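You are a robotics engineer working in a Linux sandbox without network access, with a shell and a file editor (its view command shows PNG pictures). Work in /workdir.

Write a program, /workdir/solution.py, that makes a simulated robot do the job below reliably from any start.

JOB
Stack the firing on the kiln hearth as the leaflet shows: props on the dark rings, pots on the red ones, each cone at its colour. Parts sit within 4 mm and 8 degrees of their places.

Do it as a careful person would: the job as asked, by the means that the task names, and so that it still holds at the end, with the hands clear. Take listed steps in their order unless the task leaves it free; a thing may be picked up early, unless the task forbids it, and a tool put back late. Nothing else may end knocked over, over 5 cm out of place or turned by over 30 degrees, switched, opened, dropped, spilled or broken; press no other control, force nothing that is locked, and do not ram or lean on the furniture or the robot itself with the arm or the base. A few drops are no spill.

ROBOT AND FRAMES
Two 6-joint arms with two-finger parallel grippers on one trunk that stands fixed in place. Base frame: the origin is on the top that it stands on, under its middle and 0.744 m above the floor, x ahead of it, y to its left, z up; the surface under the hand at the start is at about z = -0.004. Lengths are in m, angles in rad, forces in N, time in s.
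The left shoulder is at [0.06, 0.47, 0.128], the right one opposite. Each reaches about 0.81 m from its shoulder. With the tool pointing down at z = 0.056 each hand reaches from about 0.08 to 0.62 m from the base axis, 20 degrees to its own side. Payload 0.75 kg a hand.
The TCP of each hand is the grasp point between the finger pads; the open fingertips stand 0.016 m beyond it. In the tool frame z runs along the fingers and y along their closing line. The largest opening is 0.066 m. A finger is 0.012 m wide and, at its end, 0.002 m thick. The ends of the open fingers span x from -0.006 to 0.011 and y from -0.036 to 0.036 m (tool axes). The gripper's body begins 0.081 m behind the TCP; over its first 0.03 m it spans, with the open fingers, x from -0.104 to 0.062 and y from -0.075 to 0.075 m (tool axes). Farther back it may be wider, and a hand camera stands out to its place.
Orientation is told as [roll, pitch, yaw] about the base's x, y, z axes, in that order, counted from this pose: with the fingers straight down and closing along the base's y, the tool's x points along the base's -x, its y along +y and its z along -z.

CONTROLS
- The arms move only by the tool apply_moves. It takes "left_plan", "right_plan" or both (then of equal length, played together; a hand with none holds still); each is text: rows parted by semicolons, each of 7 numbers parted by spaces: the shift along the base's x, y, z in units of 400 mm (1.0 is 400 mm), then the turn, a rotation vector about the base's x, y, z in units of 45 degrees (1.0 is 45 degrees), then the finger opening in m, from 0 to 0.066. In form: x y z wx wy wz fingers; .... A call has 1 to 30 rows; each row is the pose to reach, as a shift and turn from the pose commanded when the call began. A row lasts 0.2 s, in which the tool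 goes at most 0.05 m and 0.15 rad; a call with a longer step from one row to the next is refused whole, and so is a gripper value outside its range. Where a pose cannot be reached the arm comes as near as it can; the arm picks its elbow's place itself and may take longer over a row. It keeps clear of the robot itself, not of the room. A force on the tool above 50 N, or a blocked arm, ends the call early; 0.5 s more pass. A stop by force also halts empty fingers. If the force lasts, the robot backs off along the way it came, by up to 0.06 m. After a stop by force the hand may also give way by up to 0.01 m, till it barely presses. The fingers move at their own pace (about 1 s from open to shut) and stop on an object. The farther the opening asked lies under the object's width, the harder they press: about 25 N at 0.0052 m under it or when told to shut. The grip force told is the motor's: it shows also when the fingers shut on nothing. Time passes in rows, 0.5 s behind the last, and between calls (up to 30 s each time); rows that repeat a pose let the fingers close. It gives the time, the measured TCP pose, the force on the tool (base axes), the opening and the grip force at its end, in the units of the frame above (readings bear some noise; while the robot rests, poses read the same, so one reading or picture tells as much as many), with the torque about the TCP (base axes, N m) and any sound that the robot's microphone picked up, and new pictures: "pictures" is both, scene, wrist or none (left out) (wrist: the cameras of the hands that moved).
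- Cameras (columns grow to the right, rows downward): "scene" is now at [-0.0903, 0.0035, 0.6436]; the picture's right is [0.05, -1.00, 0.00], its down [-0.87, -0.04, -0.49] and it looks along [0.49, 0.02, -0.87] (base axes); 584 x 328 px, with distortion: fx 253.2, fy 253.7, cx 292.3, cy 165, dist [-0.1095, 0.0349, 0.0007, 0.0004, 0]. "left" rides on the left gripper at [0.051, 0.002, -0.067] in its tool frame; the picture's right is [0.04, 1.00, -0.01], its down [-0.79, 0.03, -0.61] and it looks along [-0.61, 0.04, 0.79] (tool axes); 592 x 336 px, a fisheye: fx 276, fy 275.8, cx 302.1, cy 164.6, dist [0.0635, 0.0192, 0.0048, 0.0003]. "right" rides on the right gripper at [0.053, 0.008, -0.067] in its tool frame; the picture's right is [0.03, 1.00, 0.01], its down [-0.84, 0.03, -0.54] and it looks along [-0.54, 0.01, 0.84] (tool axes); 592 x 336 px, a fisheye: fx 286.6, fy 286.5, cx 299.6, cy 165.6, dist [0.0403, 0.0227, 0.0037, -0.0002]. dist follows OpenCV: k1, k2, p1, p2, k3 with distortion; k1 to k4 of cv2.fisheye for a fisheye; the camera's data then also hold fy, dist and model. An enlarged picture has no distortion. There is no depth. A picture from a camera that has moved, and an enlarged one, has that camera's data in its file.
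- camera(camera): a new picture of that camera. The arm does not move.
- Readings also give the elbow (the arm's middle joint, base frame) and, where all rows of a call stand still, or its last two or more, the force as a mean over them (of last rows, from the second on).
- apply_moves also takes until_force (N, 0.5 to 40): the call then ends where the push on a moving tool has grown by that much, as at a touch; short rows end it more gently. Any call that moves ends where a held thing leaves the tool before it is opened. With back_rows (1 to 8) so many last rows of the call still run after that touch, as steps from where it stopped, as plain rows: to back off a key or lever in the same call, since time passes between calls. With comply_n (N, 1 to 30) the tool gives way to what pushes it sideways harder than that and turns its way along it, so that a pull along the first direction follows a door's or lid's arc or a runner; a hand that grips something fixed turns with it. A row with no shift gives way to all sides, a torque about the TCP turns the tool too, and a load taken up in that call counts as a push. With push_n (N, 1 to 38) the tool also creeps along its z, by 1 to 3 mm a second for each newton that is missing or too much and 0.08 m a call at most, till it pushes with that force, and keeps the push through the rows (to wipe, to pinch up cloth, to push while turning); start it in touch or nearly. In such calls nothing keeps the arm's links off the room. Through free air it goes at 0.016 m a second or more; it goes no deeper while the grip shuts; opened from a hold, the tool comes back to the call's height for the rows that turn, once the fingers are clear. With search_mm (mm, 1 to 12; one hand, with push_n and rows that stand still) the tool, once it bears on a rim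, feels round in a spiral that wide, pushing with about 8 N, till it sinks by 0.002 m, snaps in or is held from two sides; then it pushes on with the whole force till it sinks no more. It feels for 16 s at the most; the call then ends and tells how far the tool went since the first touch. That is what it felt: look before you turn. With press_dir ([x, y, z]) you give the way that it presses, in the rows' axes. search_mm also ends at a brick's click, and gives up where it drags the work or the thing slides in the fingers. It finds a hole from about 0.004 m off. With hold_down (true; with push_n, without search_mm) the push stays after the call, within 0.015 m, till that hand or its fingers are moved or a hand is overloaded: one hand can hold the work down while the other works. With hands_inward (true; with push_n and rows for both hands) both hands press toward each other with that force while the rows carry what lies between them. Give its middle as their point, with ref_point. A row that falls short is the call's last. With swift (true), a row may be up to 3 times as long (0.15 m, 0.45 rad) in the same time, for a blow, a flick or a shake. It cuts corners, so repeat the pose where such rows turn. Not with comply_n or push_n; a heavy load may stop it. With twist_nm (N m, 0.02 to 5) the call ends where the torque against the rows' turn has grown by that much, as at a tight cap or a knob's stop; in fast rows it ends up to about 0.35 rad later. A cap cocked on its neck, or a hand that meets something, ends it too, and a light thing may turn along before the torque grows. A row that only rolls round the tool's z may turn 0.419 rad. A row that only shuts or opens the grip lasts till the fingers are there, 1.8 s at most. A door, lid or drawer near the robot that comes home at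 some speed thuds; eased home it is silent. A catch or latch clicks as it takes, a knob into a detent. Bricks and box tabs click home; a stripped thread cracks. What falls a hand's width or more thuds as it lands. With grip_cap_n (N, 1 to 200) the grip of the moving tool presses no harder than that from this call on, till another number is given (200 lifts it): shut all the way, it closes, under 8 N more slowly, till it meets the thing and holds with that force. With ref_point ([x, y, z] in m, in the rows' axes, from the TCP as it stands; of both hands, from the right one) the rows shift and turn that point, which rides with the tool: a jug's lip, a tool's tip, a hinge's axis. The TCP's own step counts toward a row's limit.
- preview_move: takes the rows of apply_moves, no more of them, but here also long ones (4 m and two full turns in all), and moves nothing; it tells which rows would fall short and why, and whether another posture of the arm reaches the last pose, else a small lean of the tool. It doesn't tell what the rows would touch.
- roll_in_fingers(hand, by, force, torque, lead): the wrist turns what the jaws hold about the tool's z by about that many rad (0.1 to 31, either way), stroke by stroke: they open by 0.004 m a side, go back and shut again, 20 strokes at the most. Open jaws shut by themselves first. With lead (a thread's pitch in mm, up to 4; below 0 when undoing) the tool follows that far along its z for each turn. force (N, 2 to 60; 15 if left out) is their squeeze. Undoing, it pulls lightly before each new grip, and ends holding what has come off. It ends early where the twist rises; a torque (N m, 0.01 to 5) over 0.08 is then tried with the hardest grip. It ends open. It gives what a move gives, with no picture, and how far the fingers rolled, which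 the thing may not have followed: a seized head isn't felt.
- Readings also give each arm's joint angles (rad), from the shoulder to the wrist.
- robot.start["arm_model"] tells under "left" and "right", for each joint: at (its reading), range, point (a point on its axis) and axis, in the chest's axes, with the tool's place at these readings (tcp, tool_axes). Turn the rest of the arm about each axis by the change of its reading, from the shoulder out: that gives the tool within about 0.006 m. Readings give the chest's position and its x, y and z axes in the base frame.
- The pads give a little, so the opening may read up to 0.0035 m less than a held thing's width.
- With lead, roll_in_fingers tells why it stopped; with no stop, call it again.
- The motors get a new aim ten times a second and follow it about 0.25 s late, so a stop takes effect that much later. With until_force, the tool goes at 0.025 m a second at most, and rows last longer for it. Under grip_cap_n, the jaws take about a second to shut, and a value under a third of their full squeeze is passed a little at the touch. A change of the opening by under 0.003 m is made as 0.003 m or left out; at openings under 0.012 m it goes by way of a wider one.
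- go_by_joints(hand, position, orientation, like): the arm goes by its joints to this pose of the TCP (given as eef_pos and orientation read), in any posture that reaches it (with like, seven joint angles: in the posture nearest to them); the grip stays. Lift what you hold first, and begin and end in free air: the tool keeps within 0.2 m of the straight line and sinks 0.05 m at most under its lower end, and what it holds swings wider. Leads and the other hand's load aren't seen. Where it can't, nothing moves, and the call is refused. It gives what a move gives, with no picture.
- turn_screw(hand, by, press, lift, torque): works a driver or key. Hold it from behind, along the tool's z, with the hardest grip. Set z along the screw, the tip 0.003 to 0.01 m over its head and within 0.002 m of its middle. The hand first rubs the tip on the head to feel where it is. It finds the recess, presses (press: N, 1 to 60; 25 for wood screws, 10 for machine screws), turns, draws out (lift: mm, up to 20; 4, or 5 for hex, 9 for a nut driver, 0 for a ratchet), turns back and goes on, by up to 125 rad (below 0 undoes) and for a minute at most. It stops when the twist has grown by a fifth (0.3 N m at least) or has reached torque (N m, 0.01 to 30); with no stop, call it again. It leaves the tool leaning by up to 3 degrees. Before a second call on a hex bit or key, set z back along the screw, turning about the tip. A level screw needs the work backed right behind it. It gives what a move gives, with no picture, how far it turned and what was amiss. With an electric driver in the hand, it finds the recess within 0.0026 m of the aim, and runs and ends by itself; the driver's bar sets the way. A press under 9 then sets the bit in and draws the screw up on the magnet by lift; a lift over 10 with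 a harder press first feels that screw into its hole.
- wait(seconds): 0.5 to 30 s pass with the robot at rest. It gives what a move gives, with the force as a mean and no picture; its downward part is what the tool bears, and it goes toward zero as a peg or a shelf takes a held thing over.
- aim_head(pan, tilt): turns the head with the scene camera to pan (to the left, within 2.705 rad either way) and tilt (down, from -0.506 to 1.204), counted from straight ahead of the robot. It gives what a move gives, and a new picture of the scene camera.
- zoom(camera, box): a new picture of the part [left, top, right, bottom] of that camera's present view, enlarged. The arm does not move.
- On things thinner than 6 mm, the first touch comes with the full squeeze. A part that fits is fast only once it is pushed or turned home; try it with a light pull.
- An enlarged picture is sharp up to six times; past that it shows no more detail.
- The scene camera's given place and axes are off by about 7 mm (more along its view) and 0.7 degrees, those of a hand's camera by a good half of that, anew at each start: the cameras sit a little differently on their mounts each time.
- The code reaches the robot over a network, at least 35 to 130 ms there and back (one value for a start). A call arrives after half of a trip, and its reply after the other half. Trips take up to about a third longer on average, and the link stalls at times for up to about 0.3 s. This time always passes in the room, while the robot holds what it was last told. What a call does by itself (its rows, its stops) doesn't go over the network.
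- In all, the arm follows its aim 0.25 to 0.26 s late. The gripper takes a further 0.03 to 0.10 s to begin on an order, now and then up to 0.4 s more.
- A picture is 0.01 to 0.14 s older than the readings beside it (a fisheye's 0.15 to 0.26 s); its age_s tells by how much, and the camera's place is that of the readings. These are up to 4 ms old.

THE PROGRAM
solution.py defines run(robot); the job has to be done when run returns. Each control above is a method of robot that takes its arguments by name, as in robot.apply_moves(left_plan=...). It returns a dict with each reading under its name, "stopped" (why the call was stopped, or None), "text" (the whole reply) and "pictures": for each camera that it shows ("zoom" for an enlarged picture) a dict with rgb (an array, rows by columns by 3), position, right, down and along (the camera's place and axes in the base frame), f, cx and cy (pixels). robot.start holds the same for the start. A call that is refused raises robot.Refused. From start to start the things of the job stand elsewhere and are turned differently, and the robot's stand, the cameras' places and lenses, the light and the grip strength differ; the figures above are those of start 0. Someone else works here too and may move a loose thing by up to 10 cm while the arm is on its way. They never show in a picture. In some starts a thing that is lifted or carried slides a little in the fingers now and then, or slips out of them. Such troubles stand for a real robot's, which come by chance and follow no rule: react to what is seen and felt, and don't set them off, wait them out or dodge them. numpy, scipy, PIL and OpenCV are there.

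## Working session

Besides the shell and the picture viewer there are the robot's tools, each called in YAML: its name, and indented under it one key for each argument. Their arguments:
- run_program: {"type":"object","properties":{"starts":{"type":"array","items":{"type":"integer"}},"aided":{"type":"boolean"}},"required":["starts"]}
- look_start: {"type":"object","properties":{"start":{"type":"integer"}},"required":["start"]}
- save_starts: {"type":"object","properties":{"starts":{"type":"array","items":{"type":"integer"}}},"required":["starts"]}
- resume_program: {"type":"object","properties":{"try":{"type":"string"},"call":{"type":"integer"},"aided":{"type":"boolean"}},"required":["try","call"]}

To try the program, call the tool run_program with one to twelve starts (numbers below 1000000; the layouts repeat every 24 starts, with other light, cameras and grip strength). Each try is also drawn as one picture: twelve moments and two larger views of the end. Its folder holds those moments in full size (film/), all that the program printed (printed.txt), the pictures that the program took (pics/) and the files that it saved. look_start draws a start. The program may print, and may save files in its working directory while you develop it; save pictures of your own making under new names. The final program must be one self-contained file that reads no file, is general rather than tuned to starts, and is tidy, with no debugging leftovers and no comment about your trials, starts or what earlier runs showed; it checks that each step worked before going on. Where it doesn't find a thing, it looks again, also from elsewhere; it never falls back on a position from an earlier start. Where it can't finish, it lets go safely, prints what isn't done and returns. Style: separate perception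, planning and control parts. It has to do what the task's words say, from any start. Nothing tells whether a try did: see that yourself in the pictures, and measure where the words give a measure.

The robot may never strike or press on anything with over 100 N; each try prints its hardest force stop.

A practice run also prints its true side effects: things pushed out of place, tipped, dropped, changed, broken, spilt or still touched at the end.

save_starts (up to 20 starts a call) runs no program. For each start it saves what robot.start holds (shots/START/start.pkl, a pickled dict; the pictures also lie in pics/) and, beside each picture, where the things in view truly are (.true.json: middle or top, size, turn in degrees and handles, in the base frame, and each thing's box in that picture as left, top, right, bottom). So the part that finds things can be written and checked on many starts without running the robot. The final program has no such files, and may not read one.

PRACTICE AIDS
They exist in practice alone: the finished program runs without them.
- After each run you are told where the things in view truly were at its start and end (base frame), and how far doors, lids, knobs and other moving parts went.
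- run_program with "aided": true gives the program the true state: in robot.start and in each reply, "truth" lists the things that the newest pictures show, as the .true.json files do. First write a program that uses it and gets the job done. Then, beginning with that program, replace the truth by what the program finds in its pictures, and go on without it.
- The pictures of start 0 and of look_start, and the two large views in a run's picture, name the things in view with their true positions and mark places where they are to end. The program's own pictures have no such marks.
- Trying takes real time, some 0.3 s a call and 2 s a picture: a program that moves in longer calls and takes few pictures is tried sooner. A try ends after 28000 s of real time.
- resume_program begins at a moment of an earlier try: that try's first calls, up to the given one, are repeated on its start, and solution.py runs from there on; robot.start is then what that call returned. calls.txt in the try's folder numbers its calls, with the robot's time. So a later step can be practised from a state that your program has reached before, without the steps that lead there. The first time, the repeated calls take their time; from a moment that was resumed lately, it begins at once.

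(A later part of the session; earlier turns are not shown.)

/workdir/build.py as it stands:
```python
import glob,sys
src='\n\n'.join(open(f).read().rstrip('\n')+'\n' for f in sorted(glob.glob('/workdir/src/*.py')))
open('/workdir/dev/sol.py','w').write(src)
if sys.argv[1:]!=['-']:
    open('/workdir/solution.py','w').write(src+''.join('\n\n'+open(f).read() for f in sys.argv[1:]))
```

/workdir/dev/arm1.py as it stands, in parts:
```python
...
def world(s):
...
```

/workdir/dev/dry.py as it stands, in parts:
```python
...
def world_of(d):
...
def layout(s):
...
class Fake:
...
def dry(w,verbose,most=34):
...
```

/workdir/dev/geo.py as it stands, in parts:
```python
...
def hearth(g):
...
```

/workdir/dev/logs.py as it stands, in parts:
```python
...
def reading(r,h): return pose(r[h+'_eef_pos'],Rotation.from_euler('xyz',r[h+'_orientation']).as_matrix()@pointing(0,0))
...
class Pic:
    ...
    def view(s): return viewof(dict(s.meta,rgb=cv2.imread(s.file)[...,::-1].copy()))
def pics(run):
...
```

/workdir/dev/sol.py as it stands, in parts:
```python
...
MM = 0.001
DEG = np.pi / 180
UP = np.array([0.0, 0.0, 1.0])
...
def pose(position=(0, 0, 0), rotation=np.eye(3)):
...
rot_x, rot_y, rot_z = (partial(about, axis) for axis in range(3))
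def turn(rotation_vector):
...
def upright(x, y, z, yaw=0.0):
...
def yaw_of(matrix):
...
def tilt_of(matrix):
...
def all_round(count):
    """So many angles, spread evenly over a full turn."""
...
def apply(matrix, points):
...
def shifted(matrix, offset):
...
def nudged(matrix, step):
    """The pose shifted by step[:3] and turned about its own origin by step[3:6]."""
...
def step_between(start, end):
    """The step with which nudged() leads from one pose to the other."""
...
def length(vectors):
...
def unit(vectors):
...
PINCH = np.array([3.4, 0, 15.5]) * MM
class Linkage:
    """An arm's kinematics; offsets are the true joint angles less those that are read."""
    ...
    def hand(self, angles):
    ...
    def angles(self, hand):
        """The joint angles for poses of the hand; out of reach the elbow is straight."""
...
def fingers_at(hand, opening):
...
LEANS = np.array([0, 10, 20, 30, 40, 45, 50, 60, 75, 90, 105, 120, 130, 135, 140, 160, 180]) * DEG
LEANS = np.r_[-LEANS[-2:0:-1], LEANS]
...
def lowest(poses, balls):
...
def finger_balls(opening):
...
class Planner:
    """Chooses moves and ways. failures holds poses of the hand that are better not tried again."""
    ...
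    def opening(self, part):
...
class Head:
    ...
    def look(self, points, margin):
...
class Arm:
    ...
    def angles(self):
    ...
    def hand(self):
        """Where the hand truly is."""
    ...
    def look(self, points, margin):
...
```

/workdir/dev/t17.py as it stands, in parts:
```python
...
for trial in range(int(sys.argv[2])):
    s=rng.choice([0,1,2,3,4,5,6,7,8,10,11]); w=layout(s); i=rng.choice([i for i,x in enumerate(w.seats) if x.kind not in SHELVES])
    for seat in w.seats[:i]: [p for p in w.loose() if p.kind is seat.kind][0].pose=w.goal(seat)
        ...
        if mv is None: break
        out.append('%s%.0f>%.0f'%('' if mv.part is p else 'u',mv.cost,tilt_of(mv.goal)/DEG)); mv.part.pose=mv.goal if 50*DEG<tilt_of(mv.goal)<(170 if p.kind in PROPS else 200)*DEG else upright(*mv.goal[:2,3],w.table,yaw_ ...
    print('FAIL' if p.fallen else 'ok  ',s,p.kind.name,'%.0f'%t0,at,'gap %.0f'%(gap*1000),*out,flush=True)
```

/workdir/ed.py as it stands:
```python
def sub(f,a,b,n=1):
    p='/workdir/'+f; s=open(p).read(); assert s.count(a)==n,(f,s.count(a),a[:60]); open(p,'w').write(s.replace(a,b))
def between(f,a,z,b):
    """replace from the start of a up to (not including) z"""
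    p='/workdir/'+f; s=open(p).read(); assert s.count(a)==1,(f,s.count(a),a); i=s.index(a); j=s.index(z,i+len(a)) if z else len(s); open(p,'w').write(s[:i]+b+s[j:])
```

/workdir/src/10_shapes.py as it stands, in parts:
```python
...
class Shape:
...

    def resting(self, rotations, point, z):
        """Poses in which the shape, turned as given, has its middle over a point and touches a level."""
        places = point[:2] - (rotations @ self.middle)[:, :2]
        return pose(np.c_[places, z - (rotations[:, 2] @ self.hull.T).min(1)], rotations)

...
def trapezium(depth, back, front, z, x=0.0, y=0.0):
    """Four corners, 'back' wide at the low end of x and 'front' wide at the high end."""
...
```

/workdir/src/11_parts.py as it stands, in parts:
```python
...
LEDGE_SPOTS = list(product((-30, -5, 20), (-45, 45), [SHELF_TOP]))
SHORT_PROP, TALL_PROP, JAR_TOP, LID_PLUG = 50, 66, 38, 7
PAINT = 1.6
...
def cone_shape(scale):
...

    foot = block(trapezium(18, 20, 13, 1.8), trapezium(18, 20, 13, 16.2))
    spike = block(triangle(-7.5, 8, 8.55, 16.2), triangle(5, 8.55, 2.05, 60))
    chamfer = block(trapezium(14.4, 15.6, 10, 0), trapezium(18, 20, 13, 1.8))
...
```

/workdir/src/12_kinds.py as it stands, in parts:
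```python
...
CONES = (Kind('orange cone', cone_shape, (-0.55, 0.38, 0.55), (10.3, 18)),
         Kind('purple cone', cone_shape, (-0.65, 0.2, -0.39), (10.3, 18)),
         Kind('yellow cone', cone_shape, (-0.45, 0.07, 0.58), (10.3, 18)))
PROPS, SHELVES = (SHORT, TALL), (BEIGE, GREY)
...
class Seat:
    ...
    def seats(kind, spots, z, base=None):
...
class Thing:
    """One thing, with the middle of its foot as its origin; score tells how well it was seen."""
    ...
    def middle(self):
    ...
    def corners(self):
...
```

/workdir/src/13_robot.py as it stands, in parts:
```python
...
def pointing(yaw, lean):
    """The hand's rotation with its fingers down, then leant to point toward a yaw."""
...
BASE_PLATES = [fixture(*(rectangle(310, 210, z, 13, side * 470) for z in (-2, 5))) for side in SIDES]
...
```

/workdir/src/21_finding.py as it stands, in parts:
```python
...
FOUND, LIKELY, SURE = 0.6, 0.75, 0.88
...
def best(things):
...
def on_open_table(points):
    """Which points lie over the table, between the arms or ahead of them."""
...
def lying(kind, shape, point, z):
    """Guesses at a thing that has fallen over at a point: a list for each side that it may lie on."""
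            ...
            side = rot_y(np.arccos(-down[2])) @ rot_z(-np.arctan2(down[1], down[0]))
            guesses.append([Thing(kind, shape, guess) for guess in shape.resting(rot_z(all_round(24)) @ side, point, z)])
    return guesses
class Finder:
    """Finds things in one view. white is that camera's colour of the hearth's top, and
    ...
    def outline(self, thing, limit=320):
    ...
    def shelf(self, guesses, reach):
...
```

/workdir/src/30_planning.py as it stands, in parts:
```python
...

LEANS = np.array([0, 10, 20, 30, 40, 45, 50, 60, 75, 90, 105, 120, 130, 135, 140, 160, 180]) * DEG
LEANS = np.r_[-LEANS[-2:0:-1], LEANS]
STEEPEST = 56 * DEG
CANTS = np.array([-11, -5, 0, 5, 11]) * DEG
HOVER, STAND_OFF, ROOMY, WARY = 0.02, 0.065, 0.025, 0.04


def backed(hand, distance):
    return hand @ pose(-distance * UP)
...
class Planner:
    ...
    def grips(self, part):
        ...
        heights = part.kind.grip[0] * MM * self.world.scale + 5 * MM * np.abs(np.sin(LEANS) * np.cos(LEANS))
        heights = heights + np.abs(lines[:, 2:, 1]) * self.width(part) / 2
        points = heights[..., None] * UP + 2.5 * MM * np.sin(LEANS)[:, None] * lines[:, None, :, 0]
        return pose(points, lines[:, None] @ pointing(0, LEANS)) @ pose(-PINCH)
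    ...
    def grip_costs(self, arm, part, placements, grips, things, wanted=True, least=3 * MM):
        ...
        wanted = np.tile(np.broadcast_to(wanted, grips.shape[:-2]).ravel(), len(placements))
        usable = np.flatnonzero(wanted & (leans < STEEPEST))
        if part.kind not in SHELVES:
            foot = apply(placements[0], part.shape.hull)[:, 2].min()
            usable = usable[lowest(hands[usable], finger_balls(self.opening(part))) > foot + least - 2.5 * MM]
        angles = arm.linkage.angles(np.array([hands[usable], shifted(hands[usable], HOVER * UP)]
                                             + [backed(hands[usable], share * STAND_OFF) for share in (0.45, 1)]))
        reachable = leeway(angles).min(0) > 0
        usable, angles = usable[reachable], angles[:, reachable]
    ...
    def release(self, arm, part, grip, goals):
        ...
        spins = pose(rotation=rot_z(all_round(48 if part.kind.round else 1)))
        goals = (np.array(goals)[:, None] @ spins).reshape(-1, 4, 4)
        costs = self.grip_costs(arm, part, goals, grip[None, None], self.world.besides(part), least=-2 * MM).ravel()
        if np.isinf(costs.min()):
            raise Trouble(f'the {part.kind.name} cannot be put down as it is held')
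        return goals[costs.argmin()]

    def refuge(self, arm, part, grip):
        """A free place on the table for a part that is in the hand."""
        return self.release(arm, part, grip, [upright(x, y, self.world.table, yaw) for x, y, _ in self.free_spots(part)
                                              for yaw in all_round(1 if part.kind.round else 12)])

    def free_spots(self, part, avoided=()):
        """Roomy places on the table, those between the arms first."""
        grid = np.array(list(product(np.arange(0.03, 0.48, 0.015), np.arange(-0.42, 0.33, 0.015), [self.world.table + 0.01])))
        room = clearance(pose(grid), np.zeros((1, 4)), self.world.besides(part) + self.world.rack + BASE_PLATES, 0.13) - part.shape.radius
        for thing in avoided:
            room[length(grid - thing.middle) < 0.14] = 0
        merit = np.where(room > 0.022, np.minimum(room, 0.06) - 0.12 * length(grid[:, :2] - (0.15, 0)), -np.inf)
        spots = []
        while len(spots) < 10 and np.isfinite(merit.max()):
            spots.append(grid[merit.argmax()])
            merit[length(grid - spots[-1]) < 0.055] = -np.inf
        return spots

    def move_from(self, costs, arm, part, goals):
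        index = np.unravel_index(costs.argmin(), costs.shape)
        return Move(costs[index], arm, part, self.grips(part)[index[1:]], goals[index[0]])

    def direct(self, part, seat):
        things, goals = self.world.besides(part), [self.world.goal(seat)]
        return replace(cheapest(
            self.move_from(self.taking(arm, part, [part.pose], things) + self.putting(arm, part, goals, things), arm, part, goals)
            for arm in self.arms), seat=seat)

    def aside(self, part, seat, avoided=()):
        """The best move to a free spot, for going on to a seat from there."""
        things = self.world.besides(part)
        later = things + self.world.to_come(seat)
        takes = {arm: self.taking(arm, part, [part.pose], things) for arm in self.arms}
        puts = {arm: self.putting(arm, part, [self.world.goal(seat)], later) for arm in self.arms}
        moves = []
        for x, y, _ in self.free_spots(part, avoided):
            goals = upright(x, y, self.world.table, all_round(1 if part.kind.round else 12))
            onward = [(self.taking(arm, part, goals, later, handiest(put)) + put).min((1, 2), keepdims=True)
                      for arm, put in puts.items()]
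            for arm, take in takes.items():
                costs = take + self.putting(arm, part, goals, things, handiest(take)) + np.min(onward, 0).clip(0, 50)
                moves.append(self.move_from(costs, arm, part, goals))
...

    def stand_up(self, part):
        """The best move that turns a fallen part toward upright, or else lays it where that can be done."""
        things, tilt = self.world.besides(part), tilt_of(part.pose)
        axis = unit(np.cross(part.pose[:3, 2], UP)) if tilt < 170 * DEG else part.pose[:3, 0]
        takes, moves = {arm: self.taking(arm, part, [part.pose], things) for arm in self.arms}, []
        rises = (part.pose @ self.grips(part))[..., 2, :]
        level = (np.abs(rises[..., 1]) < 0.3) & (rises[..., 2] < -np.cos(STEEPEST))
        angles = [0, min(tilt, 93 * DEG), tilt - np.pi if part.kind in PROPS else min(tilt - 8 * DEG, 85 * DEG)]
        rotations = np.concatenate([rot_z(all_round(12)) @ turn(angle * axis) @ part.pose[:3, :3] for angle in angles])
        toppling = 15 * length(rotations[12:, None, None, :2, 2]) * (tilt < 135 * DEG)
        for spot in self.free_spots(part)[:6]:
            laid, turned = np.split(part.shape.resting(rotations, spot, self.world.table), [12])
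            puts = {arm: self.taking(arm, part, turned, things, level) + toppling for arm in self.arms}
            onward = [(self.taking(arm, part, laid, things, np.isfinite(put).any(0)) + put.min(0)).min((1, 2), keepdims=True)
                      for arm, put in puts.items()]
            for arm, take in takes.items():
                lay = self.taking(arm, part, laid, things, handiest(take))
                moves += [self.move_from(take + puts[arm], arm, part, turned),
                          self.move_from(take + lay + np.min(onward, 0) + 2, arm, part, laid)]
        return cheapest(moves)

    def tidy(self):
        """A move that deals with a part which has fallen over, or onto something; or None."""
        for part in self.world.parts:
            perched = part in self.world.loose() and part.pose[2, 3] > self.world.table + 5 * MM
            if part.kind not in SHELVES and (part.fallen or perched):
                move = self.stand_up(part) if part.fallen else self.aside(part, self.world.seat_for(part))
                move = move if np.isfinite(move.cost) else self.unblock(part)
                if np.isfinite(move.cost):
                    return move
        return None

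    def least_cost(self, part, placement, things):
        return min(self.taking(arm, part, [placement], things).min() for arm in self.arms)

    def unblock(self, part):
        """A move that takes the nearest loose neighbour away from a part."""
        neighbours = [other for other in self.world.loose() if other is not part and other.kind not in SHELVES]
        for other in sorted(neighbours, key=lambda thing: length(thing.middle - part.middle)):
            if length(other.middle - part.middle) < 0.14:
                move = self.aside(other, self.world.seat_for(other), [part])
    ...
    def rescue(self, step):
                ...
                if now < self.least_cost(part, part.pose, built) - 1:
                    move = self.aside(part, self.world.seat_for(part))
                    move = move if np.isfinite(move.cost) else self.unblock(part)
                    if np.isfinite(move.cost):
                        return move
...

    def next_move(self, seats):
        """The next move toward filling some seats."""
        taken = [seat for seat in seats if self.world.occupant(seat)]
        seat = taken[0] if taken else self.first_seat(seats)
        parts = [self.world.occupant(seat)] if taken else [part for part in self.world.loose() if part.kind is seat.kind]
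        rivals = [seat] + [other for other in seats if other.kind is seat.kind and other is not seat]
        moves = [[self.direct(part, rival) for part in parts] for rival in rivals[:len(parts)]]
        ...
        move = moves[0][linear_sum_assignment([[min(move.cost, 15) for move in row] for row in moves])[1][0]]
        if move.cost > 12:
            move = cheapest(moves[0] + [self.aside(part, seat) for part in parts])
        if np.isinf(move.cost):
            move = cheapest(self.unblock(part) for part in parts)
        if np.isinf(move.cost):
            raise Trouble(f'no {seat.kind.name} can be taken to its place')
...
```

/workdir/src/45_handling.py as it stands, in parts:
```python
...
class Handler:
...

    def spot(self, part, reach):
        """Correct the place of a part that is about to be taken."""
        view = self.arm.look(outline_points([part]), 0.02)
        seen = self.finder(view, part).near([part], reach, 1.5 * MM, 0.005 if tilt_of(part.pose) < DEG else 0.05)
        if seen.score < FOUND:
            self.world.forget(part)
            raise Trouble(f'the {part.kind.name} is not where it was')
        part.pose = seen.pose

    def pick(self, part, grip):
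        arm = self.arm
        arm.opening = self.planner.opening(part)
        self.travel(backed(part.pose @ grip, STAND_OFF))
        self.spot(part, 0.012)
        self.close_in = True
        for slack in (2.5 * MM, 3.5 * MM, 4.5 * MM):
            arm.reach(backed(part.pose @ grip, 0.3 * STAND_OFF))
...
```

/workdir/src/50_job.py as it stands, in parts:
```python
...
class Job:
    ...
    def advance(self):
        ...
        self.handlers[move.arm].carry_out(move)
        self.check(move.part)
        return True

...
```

```bash
cd /workdir && cat > /tmp/e2.py <<'EOF'
import sys; sys.path.insert(0,'/workdir')
from ed import *
P='src/30_planning.py'
sub(P,"LEANS = np.array([0, 10, 20, 30, 40, 45, 50, 60, 75, 90, 105, 120, 130, 135, 140, 160, 180]) * DEG",
      "LEANS = np.array([0, 10, 20, 30, 40, 45, 50, 60, 70, 90, 110, 120, 130, 135, 140, 160, 180]) * DEG")
sub(P,"STEEPEST = 56 * DEG","STEEPEST, STEEPEST_AT_LEDGE = 56 * DEG, 78 * DEG")
sub(P,'''        heights = heights + np.abs(lines[:, 2:, 1]) * self.width(part) / 2
''','''        if part.kind in CONES and part.fallen:
            heights[:] = CONE_FOOT / 2 * MM * self.world.scale
        heights = heights + np.abs(lines[:, 2:, 1]) * self.width(part) / 2
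''')
sub(P,'''        usable = np.flatnonzero(wanted & (leans < STEEPEST))
        if part.kind not in SHELVES:
            foot = apply(placements[0], part.shape.hull)[:, 2].min()
''','''        foot = apply(placements[0], part.shape.hull)[:, 2].min()
        at_ledge = part.kind in CONES and foot > self.world.table + 0.1
        usable = np.flatnonzero(wanted & (leans < (STEEPEST_AT_LEDGE if at_ledge else STEEPEST)))
        if part.kind not in SHELVES:
''')
between(P,"    def refuge(self, arm, part, grip):","    def move_from(",'''    def refuge(self, arm, part, grip):
        """A free place on the table for a part that is in the hand: upright, or else as it hangs."""
        with suppress(Trouble):
            return self.release(arm, part, grip, [goal for goals in self.free_places(part) for goal in goals])
        hanging = pointing(all_round(12), 0) @ grip[:3, :3].T
        return self.release(arm, part, grip, [goal for spot in self.free_spots(part)
                                              for goal in part.shape.resting(hanging, spot)])

    def clutter(self, part):
        return self.world.besides(part) + self.world.rack + BASE_PLATES

    def free_spots(self, part, avoided=()):
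        """Roomy points on the table, those between the arms first."""
        grid = np.array(list(product(np.arange(0.03, 0.48, 0.015), np.arange(-0.42, 0.33, 0.015), [self.world.table])))
        breadth = part.shape.half[1] - 0.015 if part.kind in SHELVES else part.shape.radius
        room = clearance(pose(grid), as_balls([0.01 * UP]), self.clutter(part), 0.13) - breadth
        for thing in avoided:
            room[length(grid - thing.middle) < 0.14] = 0
        merit = np.where(room > 0.022, np.minimum(room, 0.06) - 0.12 * length(grid[:, :2] - (0.15, 0)), -np.inf)
        spots = []
        while len(spots) < 10 and np.isfinite(merit.max()):
            spots.append(grid[merit.argmax()])
            merit[length(grid - spots[-1]) < 0.055] = -np.inf
        return spots

    def free_places(self, part, avoided=()):
        """For each free spot, the ways in which a part can stand there."""
        for spot in self.free_spots(part, avoided):
            goals = upright(*spot, all_round(1 if part.kind.round else 12))
            goals = goals[clearance(goals, as_balls(part.shape.skin), self.clutter(part)) > 0.01]
            if len(goals):
                yield goals

''')
sub(P,'''        goals = (np.array(goals)[:, None] @ spins).reshape(-1, 4, 4)
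        costs = self.grip_costs(arm, part, goals, grip[None, None], self.world.besides(part), least=-2 * MM).ravel()
        if np.isinf(costs.min()):
            raise Trouble(f'the {part.kind.name} cannot be put down as it is held')
        return goals[costs.argmin()]
''','''        goals, things = [goal @ spin for goal in goals for spin in spins], self.world.besides(part)
        costs = self.grip_costs(arm, part, goals, grip[None, None], things, least=-2 * MM) if goals else np.inf
        if np.isinf(np.min(costs)):
            raise Trouble(f'the {part.kind.name} cannot be put down as it is held')
        return goals[costs.argmin()]
''')
sub(P,'''        for x, y, _ in self.free_spots(part, avoided):
            goals = upright(x, y, self.world.table, all_round(1 if part.kind.round else 12))
''','''        for goals in self.free_places(part, avoided):
''')
between(P,"    def stand_up(self, part):","    def least_cost(",'''    def stand_up(self, part):
        """The best move that turns a fallen part toward upright, or else lays it where that can be done."""
        def placements(angles, spots):
            rotations = np.concatenate([rot_z(all_round(12)) @ turn(angle * axis) for angle in angles])
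            return np.concatenate([part.shape.resting(rotations @ part.pose[:3, :3], spot) for spot in spots])

        things, tilt, spots = self.world.besides(part), tilt_of(part.pose), self.free_spots(part)[:6]
        axis = unit(np.cross(part.pose[:3, 2], UP)) if tilt < 170 * DEG else part.pose[:3, 0]
        if part.kind in CONES and self.world.ledges():
            turned = placements([tilt], self.world.ledges())
        else:
            other = tilt - np.pi if part.kind in PROPS else min(tilt - 8 * DEG, 85 * DEG)
            turned = placements([min(tilt, 93 * DEG), other], spots)
        rises = (part.pose @ self.grips(part))[..., 2, :]
        level = (np.abs(rises[..., 1]) < 0.3) & (rises[..., 2] < -np.cos(STEEPEST))
        toppling = 15 * length(turned[:, None, None, :2, 2]) * (tilt < 135 * DEG)
        takes = {arm: self.taking(arm, part, [part.pose], things) for arm in self.arms}
        puts = {arm: self.taking(arm, part, turned, things, level) + toppling for arm in self.arms}
        moves = [self.move_from(takes[arm] + puts[arm], arm, part, turned) for arm in self.arms]
        for spot in spots:
            laid = placements([0], [spot])
            onward = np.min([self.taking(arm, part, laid, things, np.isfinite(put).any(0)) + put.min(0)
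                             for arm, put in puts.items()], (0, 2, 3))[:, None, None]
            for arm, take in takes.items():
                costs = take + self.taking(arm, part, laid, things, handiest(take)) + onward + 2
                moves.append(self.move_from(costs, arm, part, laid))
        return cheapest(moves)

    def remove(self, part):
        """A move that gets a part to a free spot and upright, or makes room for that."""
        move = self.stand_up(part) if part.fallen else self.aside(part, self.world.seat_for(part))
        return move if np.isfinite(move.cost) else self.unblock(part)

    def tidy(self):
        """A move that deals with a part which has fallen over, or onto something; or None.

        A cone that lies on the table has to wait for the top shelf."""
        for part in self.world.parts:
            perched = part in self.world.loose() and part.corners[:, 2].min() > self.world.table + 5 * MM
            due = part.fallen and (part.kind not in CONES or self.world.ledges())
            if part.kind not in SHELVES and (due or perched):
                move = self.remove(part)
                if np.isfinite(move.cost):
                    return move
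        return None

''')
sub(P,'''                    move = self.aside(part, self.world.seat_for(part))
                    move = move if np.isfinite(move.cost) else self.unblock(part)
''','''                    move = self.remove(part)
''')
sub(P,'''        taken = [seat for seat in seats if self.world.occupant(seat)]
        seat = taken[0]''','''        taken = [seat for seat in seats if self.world.occupant(seat)]
        if taken and self.world.riders(self.world.occupant(taken[0])):
            return self.unload(self.world.occupant(taken[0]))
        seat = taken[0]''')
sub(P,'''    def next_move(self, seats):''','''    def unload(self, base):
        """A move that takes the topmost part off another."""
        rider = self.world.riders(base)[-1]
        move = self.unload(rider) if self.world.riders(rider) else self.remove(rider)
        if np.isinf(move.cost):
            raise Trouble(f'the {base.kind.name} cannot be unloaded')
        return move

    def next_move(self, seats):''')
sub('src/10_shapes.py','''    def resting(self, rotations, point, z):
        """Poses in which the shape, turned as given, has its middle over a point and touches a level."""
        places = point[:2] - (rotations @ self.middle)[:, :2]
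        return pose(np.c_[places, z - (rotations[:, 2] @ self.hull.T).min(1)], rotations)''','''    def resting(self, rotations, point):
        """Poses in which the shape, turned as given, has its middle over a point and touches its level."""
        places = point[:2] - (rotations @ self.middle)[:, :2]
        return pose(np.c_[places, point[2] - (rotations[:, 2] @ self.hull.T).min(1)], rotations)''')
sub('src/21_finding.py',"            guesses.append([Thing(kind, shape, guess) for guess in shape.resting(rot_z(all_round(24)) @ side, point, z)])",
"""            poses = shape.resting(rot_z(all_round(24)) @ side, np.r_[point[:2], z])
            guesses.append([Thing(kind, shape, guess) for guess in poses])""")
S='src/11_parts.py'
sub(S,"SHORT_PROP, TALL_PROP, JAR_TOP, LID_PLUG = 50, 66, 38, 7","SHORT_PROP, TALL_PROP, JAR_TOP, LID_PLUG, CONE_FOOT = 50, 66, 38, 7, 16.2")
sub(S,"trapezium(18, 20, 13, 16.2)","trapezium(18, 20, 13, CONE_FOOT)")
sub(S,"8.55, 16.2)","8.55, CONE_FOOT)")
H='src/45_handling.py'
between(H,"    def spot(self, part, reach):","    def pick(",'''    def spot(self, part, reach):
        """Correct the place of a part that is about to be taken."""
        finder = self.finder(self.arm.look(outline_points([part]), 0.02), part)
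        seen = finder.near([part], reach, 1.5 * MM, 0.005 if tilt_of(part.pose) < DEG else 0.05)
        if part.fallen and seen.score < LIKELY:
            sides = lying(part.kind, part.shape, part.middle, part.corners[:, 2].min())
            other = best(finder.near(side, 0.015, 1.5 * MM, 0.05) for side in sides)
            if other.score > max(seen.score + 0.1, FOUND):
                part.pose = other.pose
                raise Trouble(f'the {part.kind.name} lies another way')
        if seen.score < FOUND:
            self.world.forget(part)
            raise Trouble(f'the {part.kind.name} is not where it was')
        part.pose = seen.pose

''')
sub('src/50_job.py','''        self.check(move.part)
        return True''','''        if move.seat:
            move.seat.tries += 1
        self.check(move.part)
        return True''')
EOF
python3 /tmp/e2.py && python3 build.py - && grep -n "def pointing" -A5 src/13_robot.py && cd dev && sed -i 's/i=rng.choice(\[i for i,x in enumerate(w.seats) if x.kind not in SHELVES\])/i=rng.choice([i for i,x in enumerate(w.seats) if (x.kind in CONES if len(sys.argv)>3 else x.kind not in SHELVES)])/; s/upright(\*mv.goal\[:2,3\],w.table,yaw_of(mv.goal))/upright(*mv.goal[:2,3],w.table if mv.goal[2,3]<0.1 else mv.goal[2,3],yaw_of(mv.goal))/' t17.py && sed -i "s/out.append('%s%.0f>%.0f'%('' if mv.part is p else 'u',mv.cost,tilt_of(mv.goal)\/DEG))/out.append('%s%.0f>%.0f(%.0f,%.0f)'%('' if mv.part is p else 'u',mv.cost,tilt_of(mv.goal)\/DEG,180-tilt_of(mv.part.pose@mv.grip)\/DEG,180-tilt_of(mv.goal@mv.grip)\/DEG))/" t17.py && time (OMP_NUM_THREADS=1 python3 t17.py 1 12 c > /tmp/a.txt & OMP_NUM_THREADS=1 python3 t17.py 2 12 c > /tmp/b.txt; wait; cat /tmp/a.txt /tmp/b.txt)
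```

```text
48:def pointing(yaw, lean):
49-    """The hand's rotation with its fingers down, then leant to point toward a yaw."""
50-    return rot_z(yaw) @ rot_y(np.pi - np.asarray(lean))
51-
52-
53-def finger_sections(side, grown=0.0):
ok   5 purple cone 108 [ 0.262 -0.219] gap 84 35>108(2,2) 22>0(38,70) 8>0(10,10)
ok   10 purple cone 97 [0.134 0.265] gap 90 12>0(38,60) 8>0(10,10)
ok   10 yellow cone 97 [ 0.541 -0.212] gap 81 11>0(38,60) 8>0(0,0)
ok   1 purple cone 97 [ 0.383 -0.193] gap 27 18>97(17,17) 11>0(38,60) 10>0(20,20)
ok   0 yellow cone 90 [ 0.227 -0.303] gap 120 18>0(30,60) 8>0(0,0)
ok   1 yellow cone 90 [ 0.052 -0.357] gap 8 49>90(25,25) 12>0(23,70) 10>0(20,20)
ok   4 purple cone 108 [0.144 0.071] gap 73 36>108(18,18) 21>0(38,70) 8>0(10,10)
ok   8 orange cone 91 [ 0.474 -0.246] gap 17 22>0(21,70) 11>0(0,0)
ok   0 orange cone 91 [ 0.181 -0.292] gap 90 18>0(31,60) 7>0(0,0)
ok   6 yellow cone 90 [ 0.435 -0.104] gap 17 12>0(23,70) 9>0(10,10)
ok   10 yellow cone 90 [ 0.451 -0.191] gap 87 19>0(30,60) 8>0(10,10)
ok   2 yellow cone 90 [ 0.557 -0.27 ] gap 26 12>0(23,70) 9>0(20,20)
ok   10 orange cone 90 [0.2   0.016] gap 49 12>0(23,70) 7>0(10,10)
ok   8 yellow cone 108 [ 0.477 -0.291] gap 55 22>0(38,70) 9>0(0,0)
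ok   3 purple cone 91 [ 0.187 -0.13 ] gap 74 18>0(31,60) 9>0(20,20)
ok   2 purple cone 97 [ 0.197 -0.243] gap 89 13>0(29,70) 10>0(30,30)
ok   3 purple cone 91 [ 0.212 -0.097] gap 63 18>0(31,60) 9>0(10,10)
ok   10 yellow cone 97 [ 0.616 -0.258] gap 156 18>97(17,17) 11>0(38,60) 8>0(10,10)
FAIL 11 orange cone 90 [0.164 0.12 ] gap 79
ok   4 purple cone 108 [0.127 0.109] gap 77 25>0(38,70) 8>0(10,10)
FAIL 5 yellow cone 97 [ 0.201 -0.111] gap 47
ok   6 purple cone 97 [ 0.484 -0.332] gap 128 12>0(29,70) 9>0(10,10)
ok   5 yellow cone 90 [0.161 0.046] gap 82 21>0(20,70) 9>0(10,10)
FAIL 3 orange cone 97 [ 0.468 -0.303] gap 39
real	1m20.437s
user	2m10.468s
sys	0m4.653s
```

```bash
cd /workdir/dev && cat > t21.py <<'EOF'
from logs import *
for s in map(int,sys.argv[1:]):
  w=layout(s)
  for seat in w.seats[:-1]: [p for p in w.loose() if p.kind is seat.kind][0].pose=w.goal(seat)
  p=w.loose()[0]; arms=[Fake('left',1),Fake('right',-1)]; P=Planner(w,arms); things=w.besides(p)
  print('layout',s,'scale %.3f'%w.scale)
  for S in lying(p.kind,p.shape,np.array([0.15,-0.1]),w.table):
    p.pose=S[0].pose; tilt=tilt_of(p.pose); G=P.grips(p)
    laid=np.array([g.pose for g in S]); T=np.min([P.taking(a,p,laid,things).min(0) for a in arms],0)
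    turned=np.concatenate([upright(*l,all_round(12)) for l in w.ledges()]); U=np.min([P.taking(a,p,turned,things).min(0) for a in arms],0)
    print(' tilt %.0f'%(tilt/DEG),'down',-p.pose[2,:3], ' '.join('%d/%.0f:%.0f+%.0f(%.1f)'%(i,LEANS[j]/DEG,T[i,j],U[i,j],1000*lowest(G[i,j][None],finger_balls(P.opening(p)))[0]) for i,j in zip(*np.nonzero(np.isfinite(T))) if abs(LEANS[j])<80*DEG and i<10))
EOF
python3 t21.py 3 5 11 10
```

```text
layout 3 scale 0.901
 tilt 97 down [ 0.19  -0.975  0.116] 
 tilt 108 down [-0.953  0.     0.304] 5/70:14+inf(-3.1) 6/70:10+inf(0.3) 7/70:8+13(2.6) 8/70:9+inf(0.3) 9/70:14+inf(-3.1)
 tilt 90 down [ 0.191 -0.982 -0.   ] 
 tilt 97 down [0.19  0.975 0.116] 
 tilt 90 down [ 0.191  0.982 -0.   ] 
 tilt 90 down [-1. -0. -0.] 5/50:15+15(1.6) 5/60:13+17(1.1) 5/70:12+inf(-3.1) 6/50:11+11(2.6) 6/60:8+12(2.1) 6/70:7+inf(0.3) 7/50:10+9(3.5) 7/60:7+11(3.0) 7/70:6+13(2.6) 8/50:11+11(2.6) 8/60:8+12(2.1) 8/70:7+inf(0.3) 9/50:15+15(1.6) 9/60:13+17(1.1) 9/70:12+inf(-3.1)
 tilt 91 down [ 1.   -0.    0.01] 5/-70:12+inf(-5.9) 5/-60:13+17(1.2) 5/-50:14+15(1.7) 5/-45:16+14(2.0) 6/-70:7+inf(-1.6) 6/-60:8+12(2.2) 6/-50:10+11(2.7) 6/-45:12+10(3.0) 7/-70:6+13(2.1) 7/-60:7+11(3.1) 7/-50:9+9(3.5) 7/-45:11+9(3.8) 8/-70:7+inf(-1.6) 8/-60:8+12(2.2) 8/-50:10+11(2.7) 8/-45:12+10(3.0) 9/-70:12+inf(-5.9) 9/-60:13+17(1.2) 9/-50:14+15(1.7) 9/-45:16+14(2.0)
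layout 5 scale 0.933
 tilt 97 down [ 0.19  -0.975  0.116] 4/-70:9+inf(-5.7)
 tilt 108 down [-0.953  0.     0.304] 5/70:14+inf(-2.8) 6/70:9+14(0.6) 7/70:8+13(2.9) 8/70:9+14(0.6) 9/70:14+inf(-2.8)
 tilt 90 down [ 0.191 -0.982 -0.   ] 
 tilt 97 down [0.19  0.975 0.116] 4/70:9+inf(-2.8)
 tilt 90 down [ 0.191  0.982 -0.   ] 
 tilt 90 down [-1. -0. -0.] 5/50:15+15(1.9) 5/60:13+17(1.4) 5/70:12+inf(-2.8) 6/50:11+11(2.9) 6/60:8+12(2.4) 6/70:7+14(0.6) 7/50:10+9(3.7) 7/60:7+11(3.2) 7/70:6+13(2.9) 8/50:11+11(2.9) 8/60:8+12(2.4) 8/70:7+14(0.6) 9/50:15+15(1.9) 9/60:13+17(1.4) 9/70:12+inf(-2.8)
 tilt 91 down [ 1.   -0.    0.01] 5/-70:12+inf(-5.7) 5/-60:13+17(1.5) 5/-50:14+15(2.0) 5/-45:16+14(2.3) 6/-70:7+inf(-1.4) 6/-60:8+12(2.5) 6/-50:10+11(3.0) 6/-45:12+10(3.2) 7/-70:6+13(2.3) 7/-60:7+11(3.3) 7/-50:9+9(3.8) 7/-45:11+9(4.1) 8/-70:7+inf(-1.4) 8/-60:8+12(2.5) 8/-50:10+11(3.0) 8/-45:12+10(3.2) 9/-70:12+inf(-5.7) 9/-60:13+17(1.5) 9/-50:14+15(2.0) 9/-45:16+14(2.3)
layout 11 scale 0.936
 tilt 97 down [ 0.19  -0.975  0.116] 4/-70:9+inf(-5.7)
 tilt 108 down [-0.953  0.     0.304] 5/70:14+inf(-2.8) 6/70:9+14(0.6) 7/70:8+13(2.9) 8/70:10+14(0.6) 9/70:14+inf(-2.8)
 tilt 90 down [ 0.191 -0.982 -0.   ] 
 tilt 97 down [0.19  0.975 0.116] 3/70:4+10(0.6) 4/70:9+inf(-2.8)
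 tilt 90 down [ 0.191  0.982 -0.   ] 
 tilt 90 down [-1. -0. -0.] 5/50:15+15(1.9) 5/60:13+17(1.4) 5/70:12+inf(-2.8) 6/50:11+11(2.9) 6/60:8+12(2.4) 6/70:8+14(0.6) 7/50:10+9(3.8) 7/60:7+11(3.3) 7/70:6+13(2.9) 8/50:11+11(2.9) 8/60:8+12(2.4) 8/70:7+14(0.6) 9/50:15+15(1.9) 9/60:13+17(1.4) 9/70:12+inf(-2.8)
 tilt 91 down [ 1.   -0.    0.01] 5/-70:12+inf(-5.7) 5/-60:13+17(1.5) 5/-50:14+15(2.0) 5/-45:16+14(2.3) 6/-70:7+inf(-1.3) 6/-60:8+12(2.5) 6/-50:10+11(3.0) 6/-45:12+10(3.3) 7/-70:6+13(2.4) 7/-60:7+11(3.3) 7/-50:9+9(3.8) 7/-45:11+9(4.1) 8/-70:7+inf(-1.3) 8/-60:8+12(2.5) 8/-50:10+11(3.0) 8/-45:12+10(3.3) 9/-70:12+inf(-5.7) 9/-60:13+17(1.5) 9/-50:14+15(2.0) 9/-45:16+14(2.3)
layout 10 scale 1.031
 tilt 97 down [ 0.19  -0.975  0.116] 0/-70:8+inf(-4.9) 1/-70:4+inf(-0.6) 2/-70:3+9(3.1) 2/-60:4+7(4.1) 3/-70:4+inf(-0.6) 3/-60:5+8(3.3) 4/-70:9+inf(-4.9) 4/-60:10+13(2.3)
 tilt 108 down [-0.953 -0.     0.304] 5/70:14+inf(-2.0) 6/70:9+14(1.4) 7/70:8+13(3.7) 8/70:9+14(1.4) 9/70:14+inf(-2.0)
 tilt 90 down [ 0.191 -0.982 -0.   ] 0/-70:8+inf(-4.9) 1/-70:4+inf(-0.6) 2/-70:2+9(3.1) 3/-70:4+inf(-0.6) 4/-70:8+inf(-4.9)
 tilt 97 down [0.19  0.975 0.116] 0/70:8+inf(-2.0) 1/70:4+10(1.4) 2/60:4+7(4.0) 2/70:3+9(3.7) 3/60:6+8(3.2) 3/70:4+10(1.4) 4/60:11+13(2.2) 4/70:9+inf(-2.0)
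 tilt 90 down [ 0.191  0.982 -0.   ] 0/70:8+inf(-2.0) 1/70:3+10(1.4) 2/70:2+9(3.7) 3/70:4+10(1.4) 4/70:8+inf(-2.0)
 tilt 90 down [-1. -0. -0.] 5/50:15+15(2.7) 5/60:12+17(2.2) 5/70:12+inf(-2.0) 6/50:11+11(3.7) 6/60:8+12(3.2) 6/70:7+14(1.4) 7/50:9+9(4.5) 7/60:7+11(4.0) 7/70:6+13(3.7) 8/50:10+11(3.7) 8/60:8+12(3.2) 8/70:7+14(1.4) 9/50:15+15(2.7) 9/60:12+17(2.2) 9/70:12+inf(-2.0)
 tilt 91 down [ 1.   -0.    0.01] 5/-70:12+inf(-4.9) 5/-60:13+17(2.3) 5/-50:14+15(2.8) 5/-45:16+14(3.1) 6/-70:7+inf(-0.6) 6/-60:8+12(3.3) 6/-50:10+11(3.7) 6/-45:12+10(4.0) 7/-70:6+13(3.1) 7/-60:7+11(4.1) 7/-50:9+9(4.6) 7/-45:10+9(4.9) 8/-70:7+inf(-0.6) 8/-60:8+12(3.3) 8/-50:10+11(3.7) 8/-45:12+10(4.0) 9/-70:12+inf(-4.9) 9/-60:13+17(2.3) 9/-50:14+15(2.8) 9/-45:16+14(3.1)
```

```bash
cd /workdir && cat > /tmp/e3.py <<'EOF'
import sys; sys.path.insert(0,'/workdir')
from ed import *
P='src/30_planning.py'
between(P,"        heights = part.kind.grip[0] * MM","        return pose(points, lines[:, None]",'''        low = part.kind in CONES and part.fallen
        height, lift, depth = (CONE_FOOT / 2, 0, 0.5) if low else (part.kind.grip[0], 5, 2.5)
        heights = (height * self.world.scale + lift * np.abs(np.sin(LEANS) * np.cos(LEANS))) * MM
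        heights = heights + np.abs(lines[:, 2:, 1]) * self.width(part) / 2
        points = heights[..., None] * UP + depth * MM * np.sin(LEANS)[:, None] * lines[:, None, :, 0]
''')
EOF
python3 /tmp/e3.py && python3 build.py - && cd dev && time (OMP_NUM_THREADS=1 python3 t17.py 1 16 c > /tmp/a.txt & OMP_NUM_THREADS=1 python3 t17.py 2 16 c > /tmp/b.txt; wait; cat /tmp/a.txt /tmp/b.txt | cut -c1-100)
```

```text
ok   5 purple cone 108 [ 0.262 -0.219] gap 84 35>108(2,2) 22>0(38,70) 8>0(10,10)
ok   10 purple cone 97 [0.134 0.265] gap 90 12>0(38,60) 8>0(10,10)
ok   10 yellow cone 97 [ 0.541 -0.212] gap 81 11>0(38,60) 8>0(0,0)
ok   1 purple cone 97 [ 0.383 -0.193] gap 27 18>97(17,17) 11>0(38,60) 10>0(20,20)
ok   0 yellow cone 90 [ 0.227 -0.303] gap 120 18>0(30,60) 8>0(0,0)
ok   1 yellow cone 90 [ 0.052 -0.357] gap 8 40>90(33,33) 11>0(32,60) 8>0(10,10)
ok   4 purple cone 108 [0.144 0.071] gap 73 36>108(18,18) 21>0(38,70) 8>0(10,10)
ok   8 orange cone 91 [ 0.474 -0.246] gap 17 22>0(21,70) 11>0(0,0)
ok   0 orange cone 91 [ 0.181 -0.292] gap 90 18>0(31,60) 7>0(0,0)
ok   6 yellow cone 90 [ 0.435 -0.104] gap 17 11>0(41,50) 9>0(10,10)
ok   10 yellow cone 90 [ 0.451 -0.191] gap 87 19>0(30,60) 8>0(10,10)
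ok   2 yellow cone 90 [ 0.557 -0.27 ] gap 26 11>0(32,60) 9>0(20,20)
ok   10 yellow cone 90 [ 0.431 -0.163] gap 92 10>0(41,50) 8>0(0,0)
ok   8 purple cone 97 [ 0.525 -0.144] gap 12 24>97(13,13) 11>0(38,60) 11>0(10,10)
ok   11 yellow cone 90 [ 0.211 -0.159] gap 34 12>0(23,70) 10>0(20,20)
ok   10 orange cone 97 [0.166 0.081] gap 79 17>97(13,13) 11>0(38,60) 7>0(10,10)
ok   10 orange cone 90 [0.2   0.016] gap 49 10>0(41,50) 7>0(10,10)
ok   8 yellow cone 108 [ 0.477 -0.291] gap 55 22>0(38,70) 9>0(0,0)
ok   3 purple cone 91 [ 0.187 -0.13 ] gap 74 18>0(31,60) 9>0(20,20)
ok   2 purple cone 97 [ 0.197 -0.243] gap 89 12>0(29,70) 10>0(30,30)
ok   3 purple cone 91 [ 0.212 -0.097] gap 63 18>0(31,60) 9>0(10,10)
ok   10 yellow cone 97 [ 0.616 -0.258] gap 156 18>97(17,17) 11>0(38,60) 8>0(0,0)
ok   11 orange cone 90 [0.164 0.12 ] gap 79 11>0(32,60) 8>0(10,10)
ok   4 purple cone 108 [0.127 0.109] gap 77 25>0(38,70) 7>0(0,0)
ok   5 yellow cone 97 [ 0.201 -0.111] gap 47 15>0(29,70) 10>0(20,20)
ok   6 purple cone 97 [ 0.484 -0.332] gap 128 12>0(29,70) 9>0(10,10)
ok   5 yellow cone 90 [0.161 0.046] gap 82 21>0(20,70) 9>0(10,10)
ok   3 orange cone 97 [ 0.468 -0.303] gap 39 13>0(29,70) 9>0(20,20)
ok   10 yellow cone 90 [ 0.46  -0.252] gap 120 11>0(32,60) 8>0(10,10)
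ok   6 purple cone 91 [ 0.571 -0.398] gap 173 19>0(31,60) 8>0(0,0)
ok   2 purple cone 91 [ 0.107 -0.257] gap 106 19>0(31,60) 9>0(20,20)
ok   1 orange cone 97 [ 0.347 -0.409] gap 165 11>0(38,60) 9>0(20,20)
real	2m4.235s
user	3m36.801s
sys	0m6.677s
```

```bash
cd /workdir/dev && cat > t22.py <<'EOF'
"""held() on recorded pictures: run pic..."""
from logs import *
run=sys.argv[1]
for p in pics(run):
    if p.n in map(int,sys.argv[2:]):
        w=world_of(p.snap); A=p.snap['arms'][p.cam=='right']; side=1 if p.cam=='left' else -1
        K=Linkage(pose((0.06,side*0.47,0.128))); hand=Linkage(A['shoulder'],A['offsets']).hand(K.angles(reading(A['state'],p.cam)))
        v=p.view(); v.camera=hand@A['mount']; part=min(w.parts,key=lambda t:length(t.middle-apply(hand,PINCH)))
        f=Finder(v,None,w.besides(part)+fingers_at(hand,A['state'][p.cam+'_opening'])); r=f.held(part,hand)
        print(p.n,part.kind.name,'%.2f'%r.score,len(f.outline(part).points),len(f.outline(r).points),step_between(part.pose,r.pose)*([1000]*3+[1/DEG]*3))
EOF
python3 t22.py 023_start51 547 323 1065; cat > t23.py <<'EOF'
"""dry runs with the hearth displaced: layout dx dy dyaw"""
from logs import *
rng=np.random.default_rng(int(sys.argv[1]))
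for k in range(int(sys.argv[2])):
    s=rng.choice([0,1,2,3,3,4,5,6,8,8,11]); w=layout(s); x,y=rng.uniform(0.36,0.42),rng.uniform(-0.13,-0.03); H=w.hearth.pose; d=np.array([x,y,H[2,3]])-H[:3,3]
    w.hearth.pose=nudged(H,np.r_[d,0,0,rng.normal()*0.1]); w.leaflet.pose=shifted(w.leaflet.pose,d)
    for p in w.parts:
        p0=p.pose; n=0
        while p.kind not in SHELVES and clearance(p.pose[None],as_balls(p.shape.skin),w.besides(p)+w.rack+BASE_PLATES)[0]<0.02 or not on_open_table(p.middle) or p.middle[0]>0.56: n+=1; p.pose=shifted(p0,np.r_[rng.normal(size=2)*0.005*n**0.7,0])
    print(s,'hearth %.3f %.3f yaw %.0f'%(x,y,yaw_of(w.hearth.pose)/DEG),*dry(w,len(sys.argv)>3),flush=True)
EOF
time (OMP_NUM_THREADS=1 python3 t23.py 1 6 > /tmp/a.txt & OMP_NUM_THREADS=1 python3 t23.py 2 6 > /tmp/b.txt; wait; cat /tmp/a.txt /tmp/b.txt | cut -c1-200)
```

```text
323 beige shelf 0.85 190 188 [-0.302 -0.029  0.37   0.008  0.122  0.006]
547 grey shelf 0.83 158 151 [-0.132 -0.052  0.392 -0.134 -0.249 -0.226]
1065 grey shelf 0.88 143 141 [-0.719 -0.225  0.311 -0.088  0.286 -0.101]
4 hearth 0.417 -0.116 yaw -102 [7, 7] 24 []
4 hearth 0.405 -0.096 yaw -94 [7, 7] 24 []
4 hearth 0.412 -0.125 yaw -101 [7, 7] 24 []
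6 hearth 0.403 -0.117 yaw -98 [7, 7] 26 []
3 hearth 0.418 -0.045 yaw -98 [7, 7] 25 []
4 hearth 0.375 -0.065 yaw -97 [7, 7] 24 []
8 hearth 0.378 -0.049 yaw -103 [7, 7] 24 []
2 hearth 0.383 -0.033 yaw -80 [7, 7] 25 []
0 hearth 0.400 -0.057 yaw -87 [7, 7] 24 []
3 hearth 0.414 -0.040 yaw -101 [7, 7] 25 []
6 hearth 0.409 -0.067 yaw -95 [7, 7] 26 [('cone holder', 16)]
8 hearth 0.406 -0.128 yaw -89 [7, 7] 34 [('beige shelf', 53), ('beige shelf', 53), ('beige shelf', 53), ('beige shelf', 53), ('beige shelf', 53)]
real	4m20.768s
user	8m8.201s
sys	0m1.733s
```

```bash
cd /workdir && cat > /tmp/e4.py <<'EOF'
import sys; sys.path.insert(0,'/workdir')
from ed import *
P='src/30_planning.py'
sub(P,"HOVER, STAND_OFF, ROOMY, WARY = 0.02, 0.065, 0.025, 0.04\n","HOVER, STAND_OFF, ROOMY, WARY = 0.02, 0.065, 0.025, 0.04\nMIDWAY = (0.15, 0.0)\nAWKWARD, DEAD_END = 12, 50\n")
sub(P,"length(grid[:, :2] - (0.15, 0))","length(grid[:, :2] - MIDWAY)")
sub(P,"np.min(onward, 0).clip(0, 50)","np.min(onward, 0).clip(0, DEAD_END)")
sub(P,'''        if move.cost > 12:
            move = cheapest(moves[0] + [self.aside(part, seat) for part in parts])
        if np.isinf(move.cost):
            move = cheapest(self.unblock(part) for part in parts)
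''','''        if move.cost > AWKWARD:
            move = cheapest(moves[0] + [self.aside(part, seat) for part in parts])
        for hemmed in (parts, [replace(parts[0], pose=upright(*MIDWAY, self.world.table))]):
            if move.cost > DEAD_END:
                move = cheapest([move] + [self.unblock(part) for part in hemmed])
''')
EOF
python3 /tmp/e4.py && echo "_X.P = 0.9; _X.KINDS = CONES" > dev/k2.py && python3 build.py dev/debug.py dev/drop.py dev/k2.py && cd dev && (OMP_NUM_THREADS=1 python3 t23.py 2 6 > /tmp/b.txt &) 
```

```text
(no output)
```

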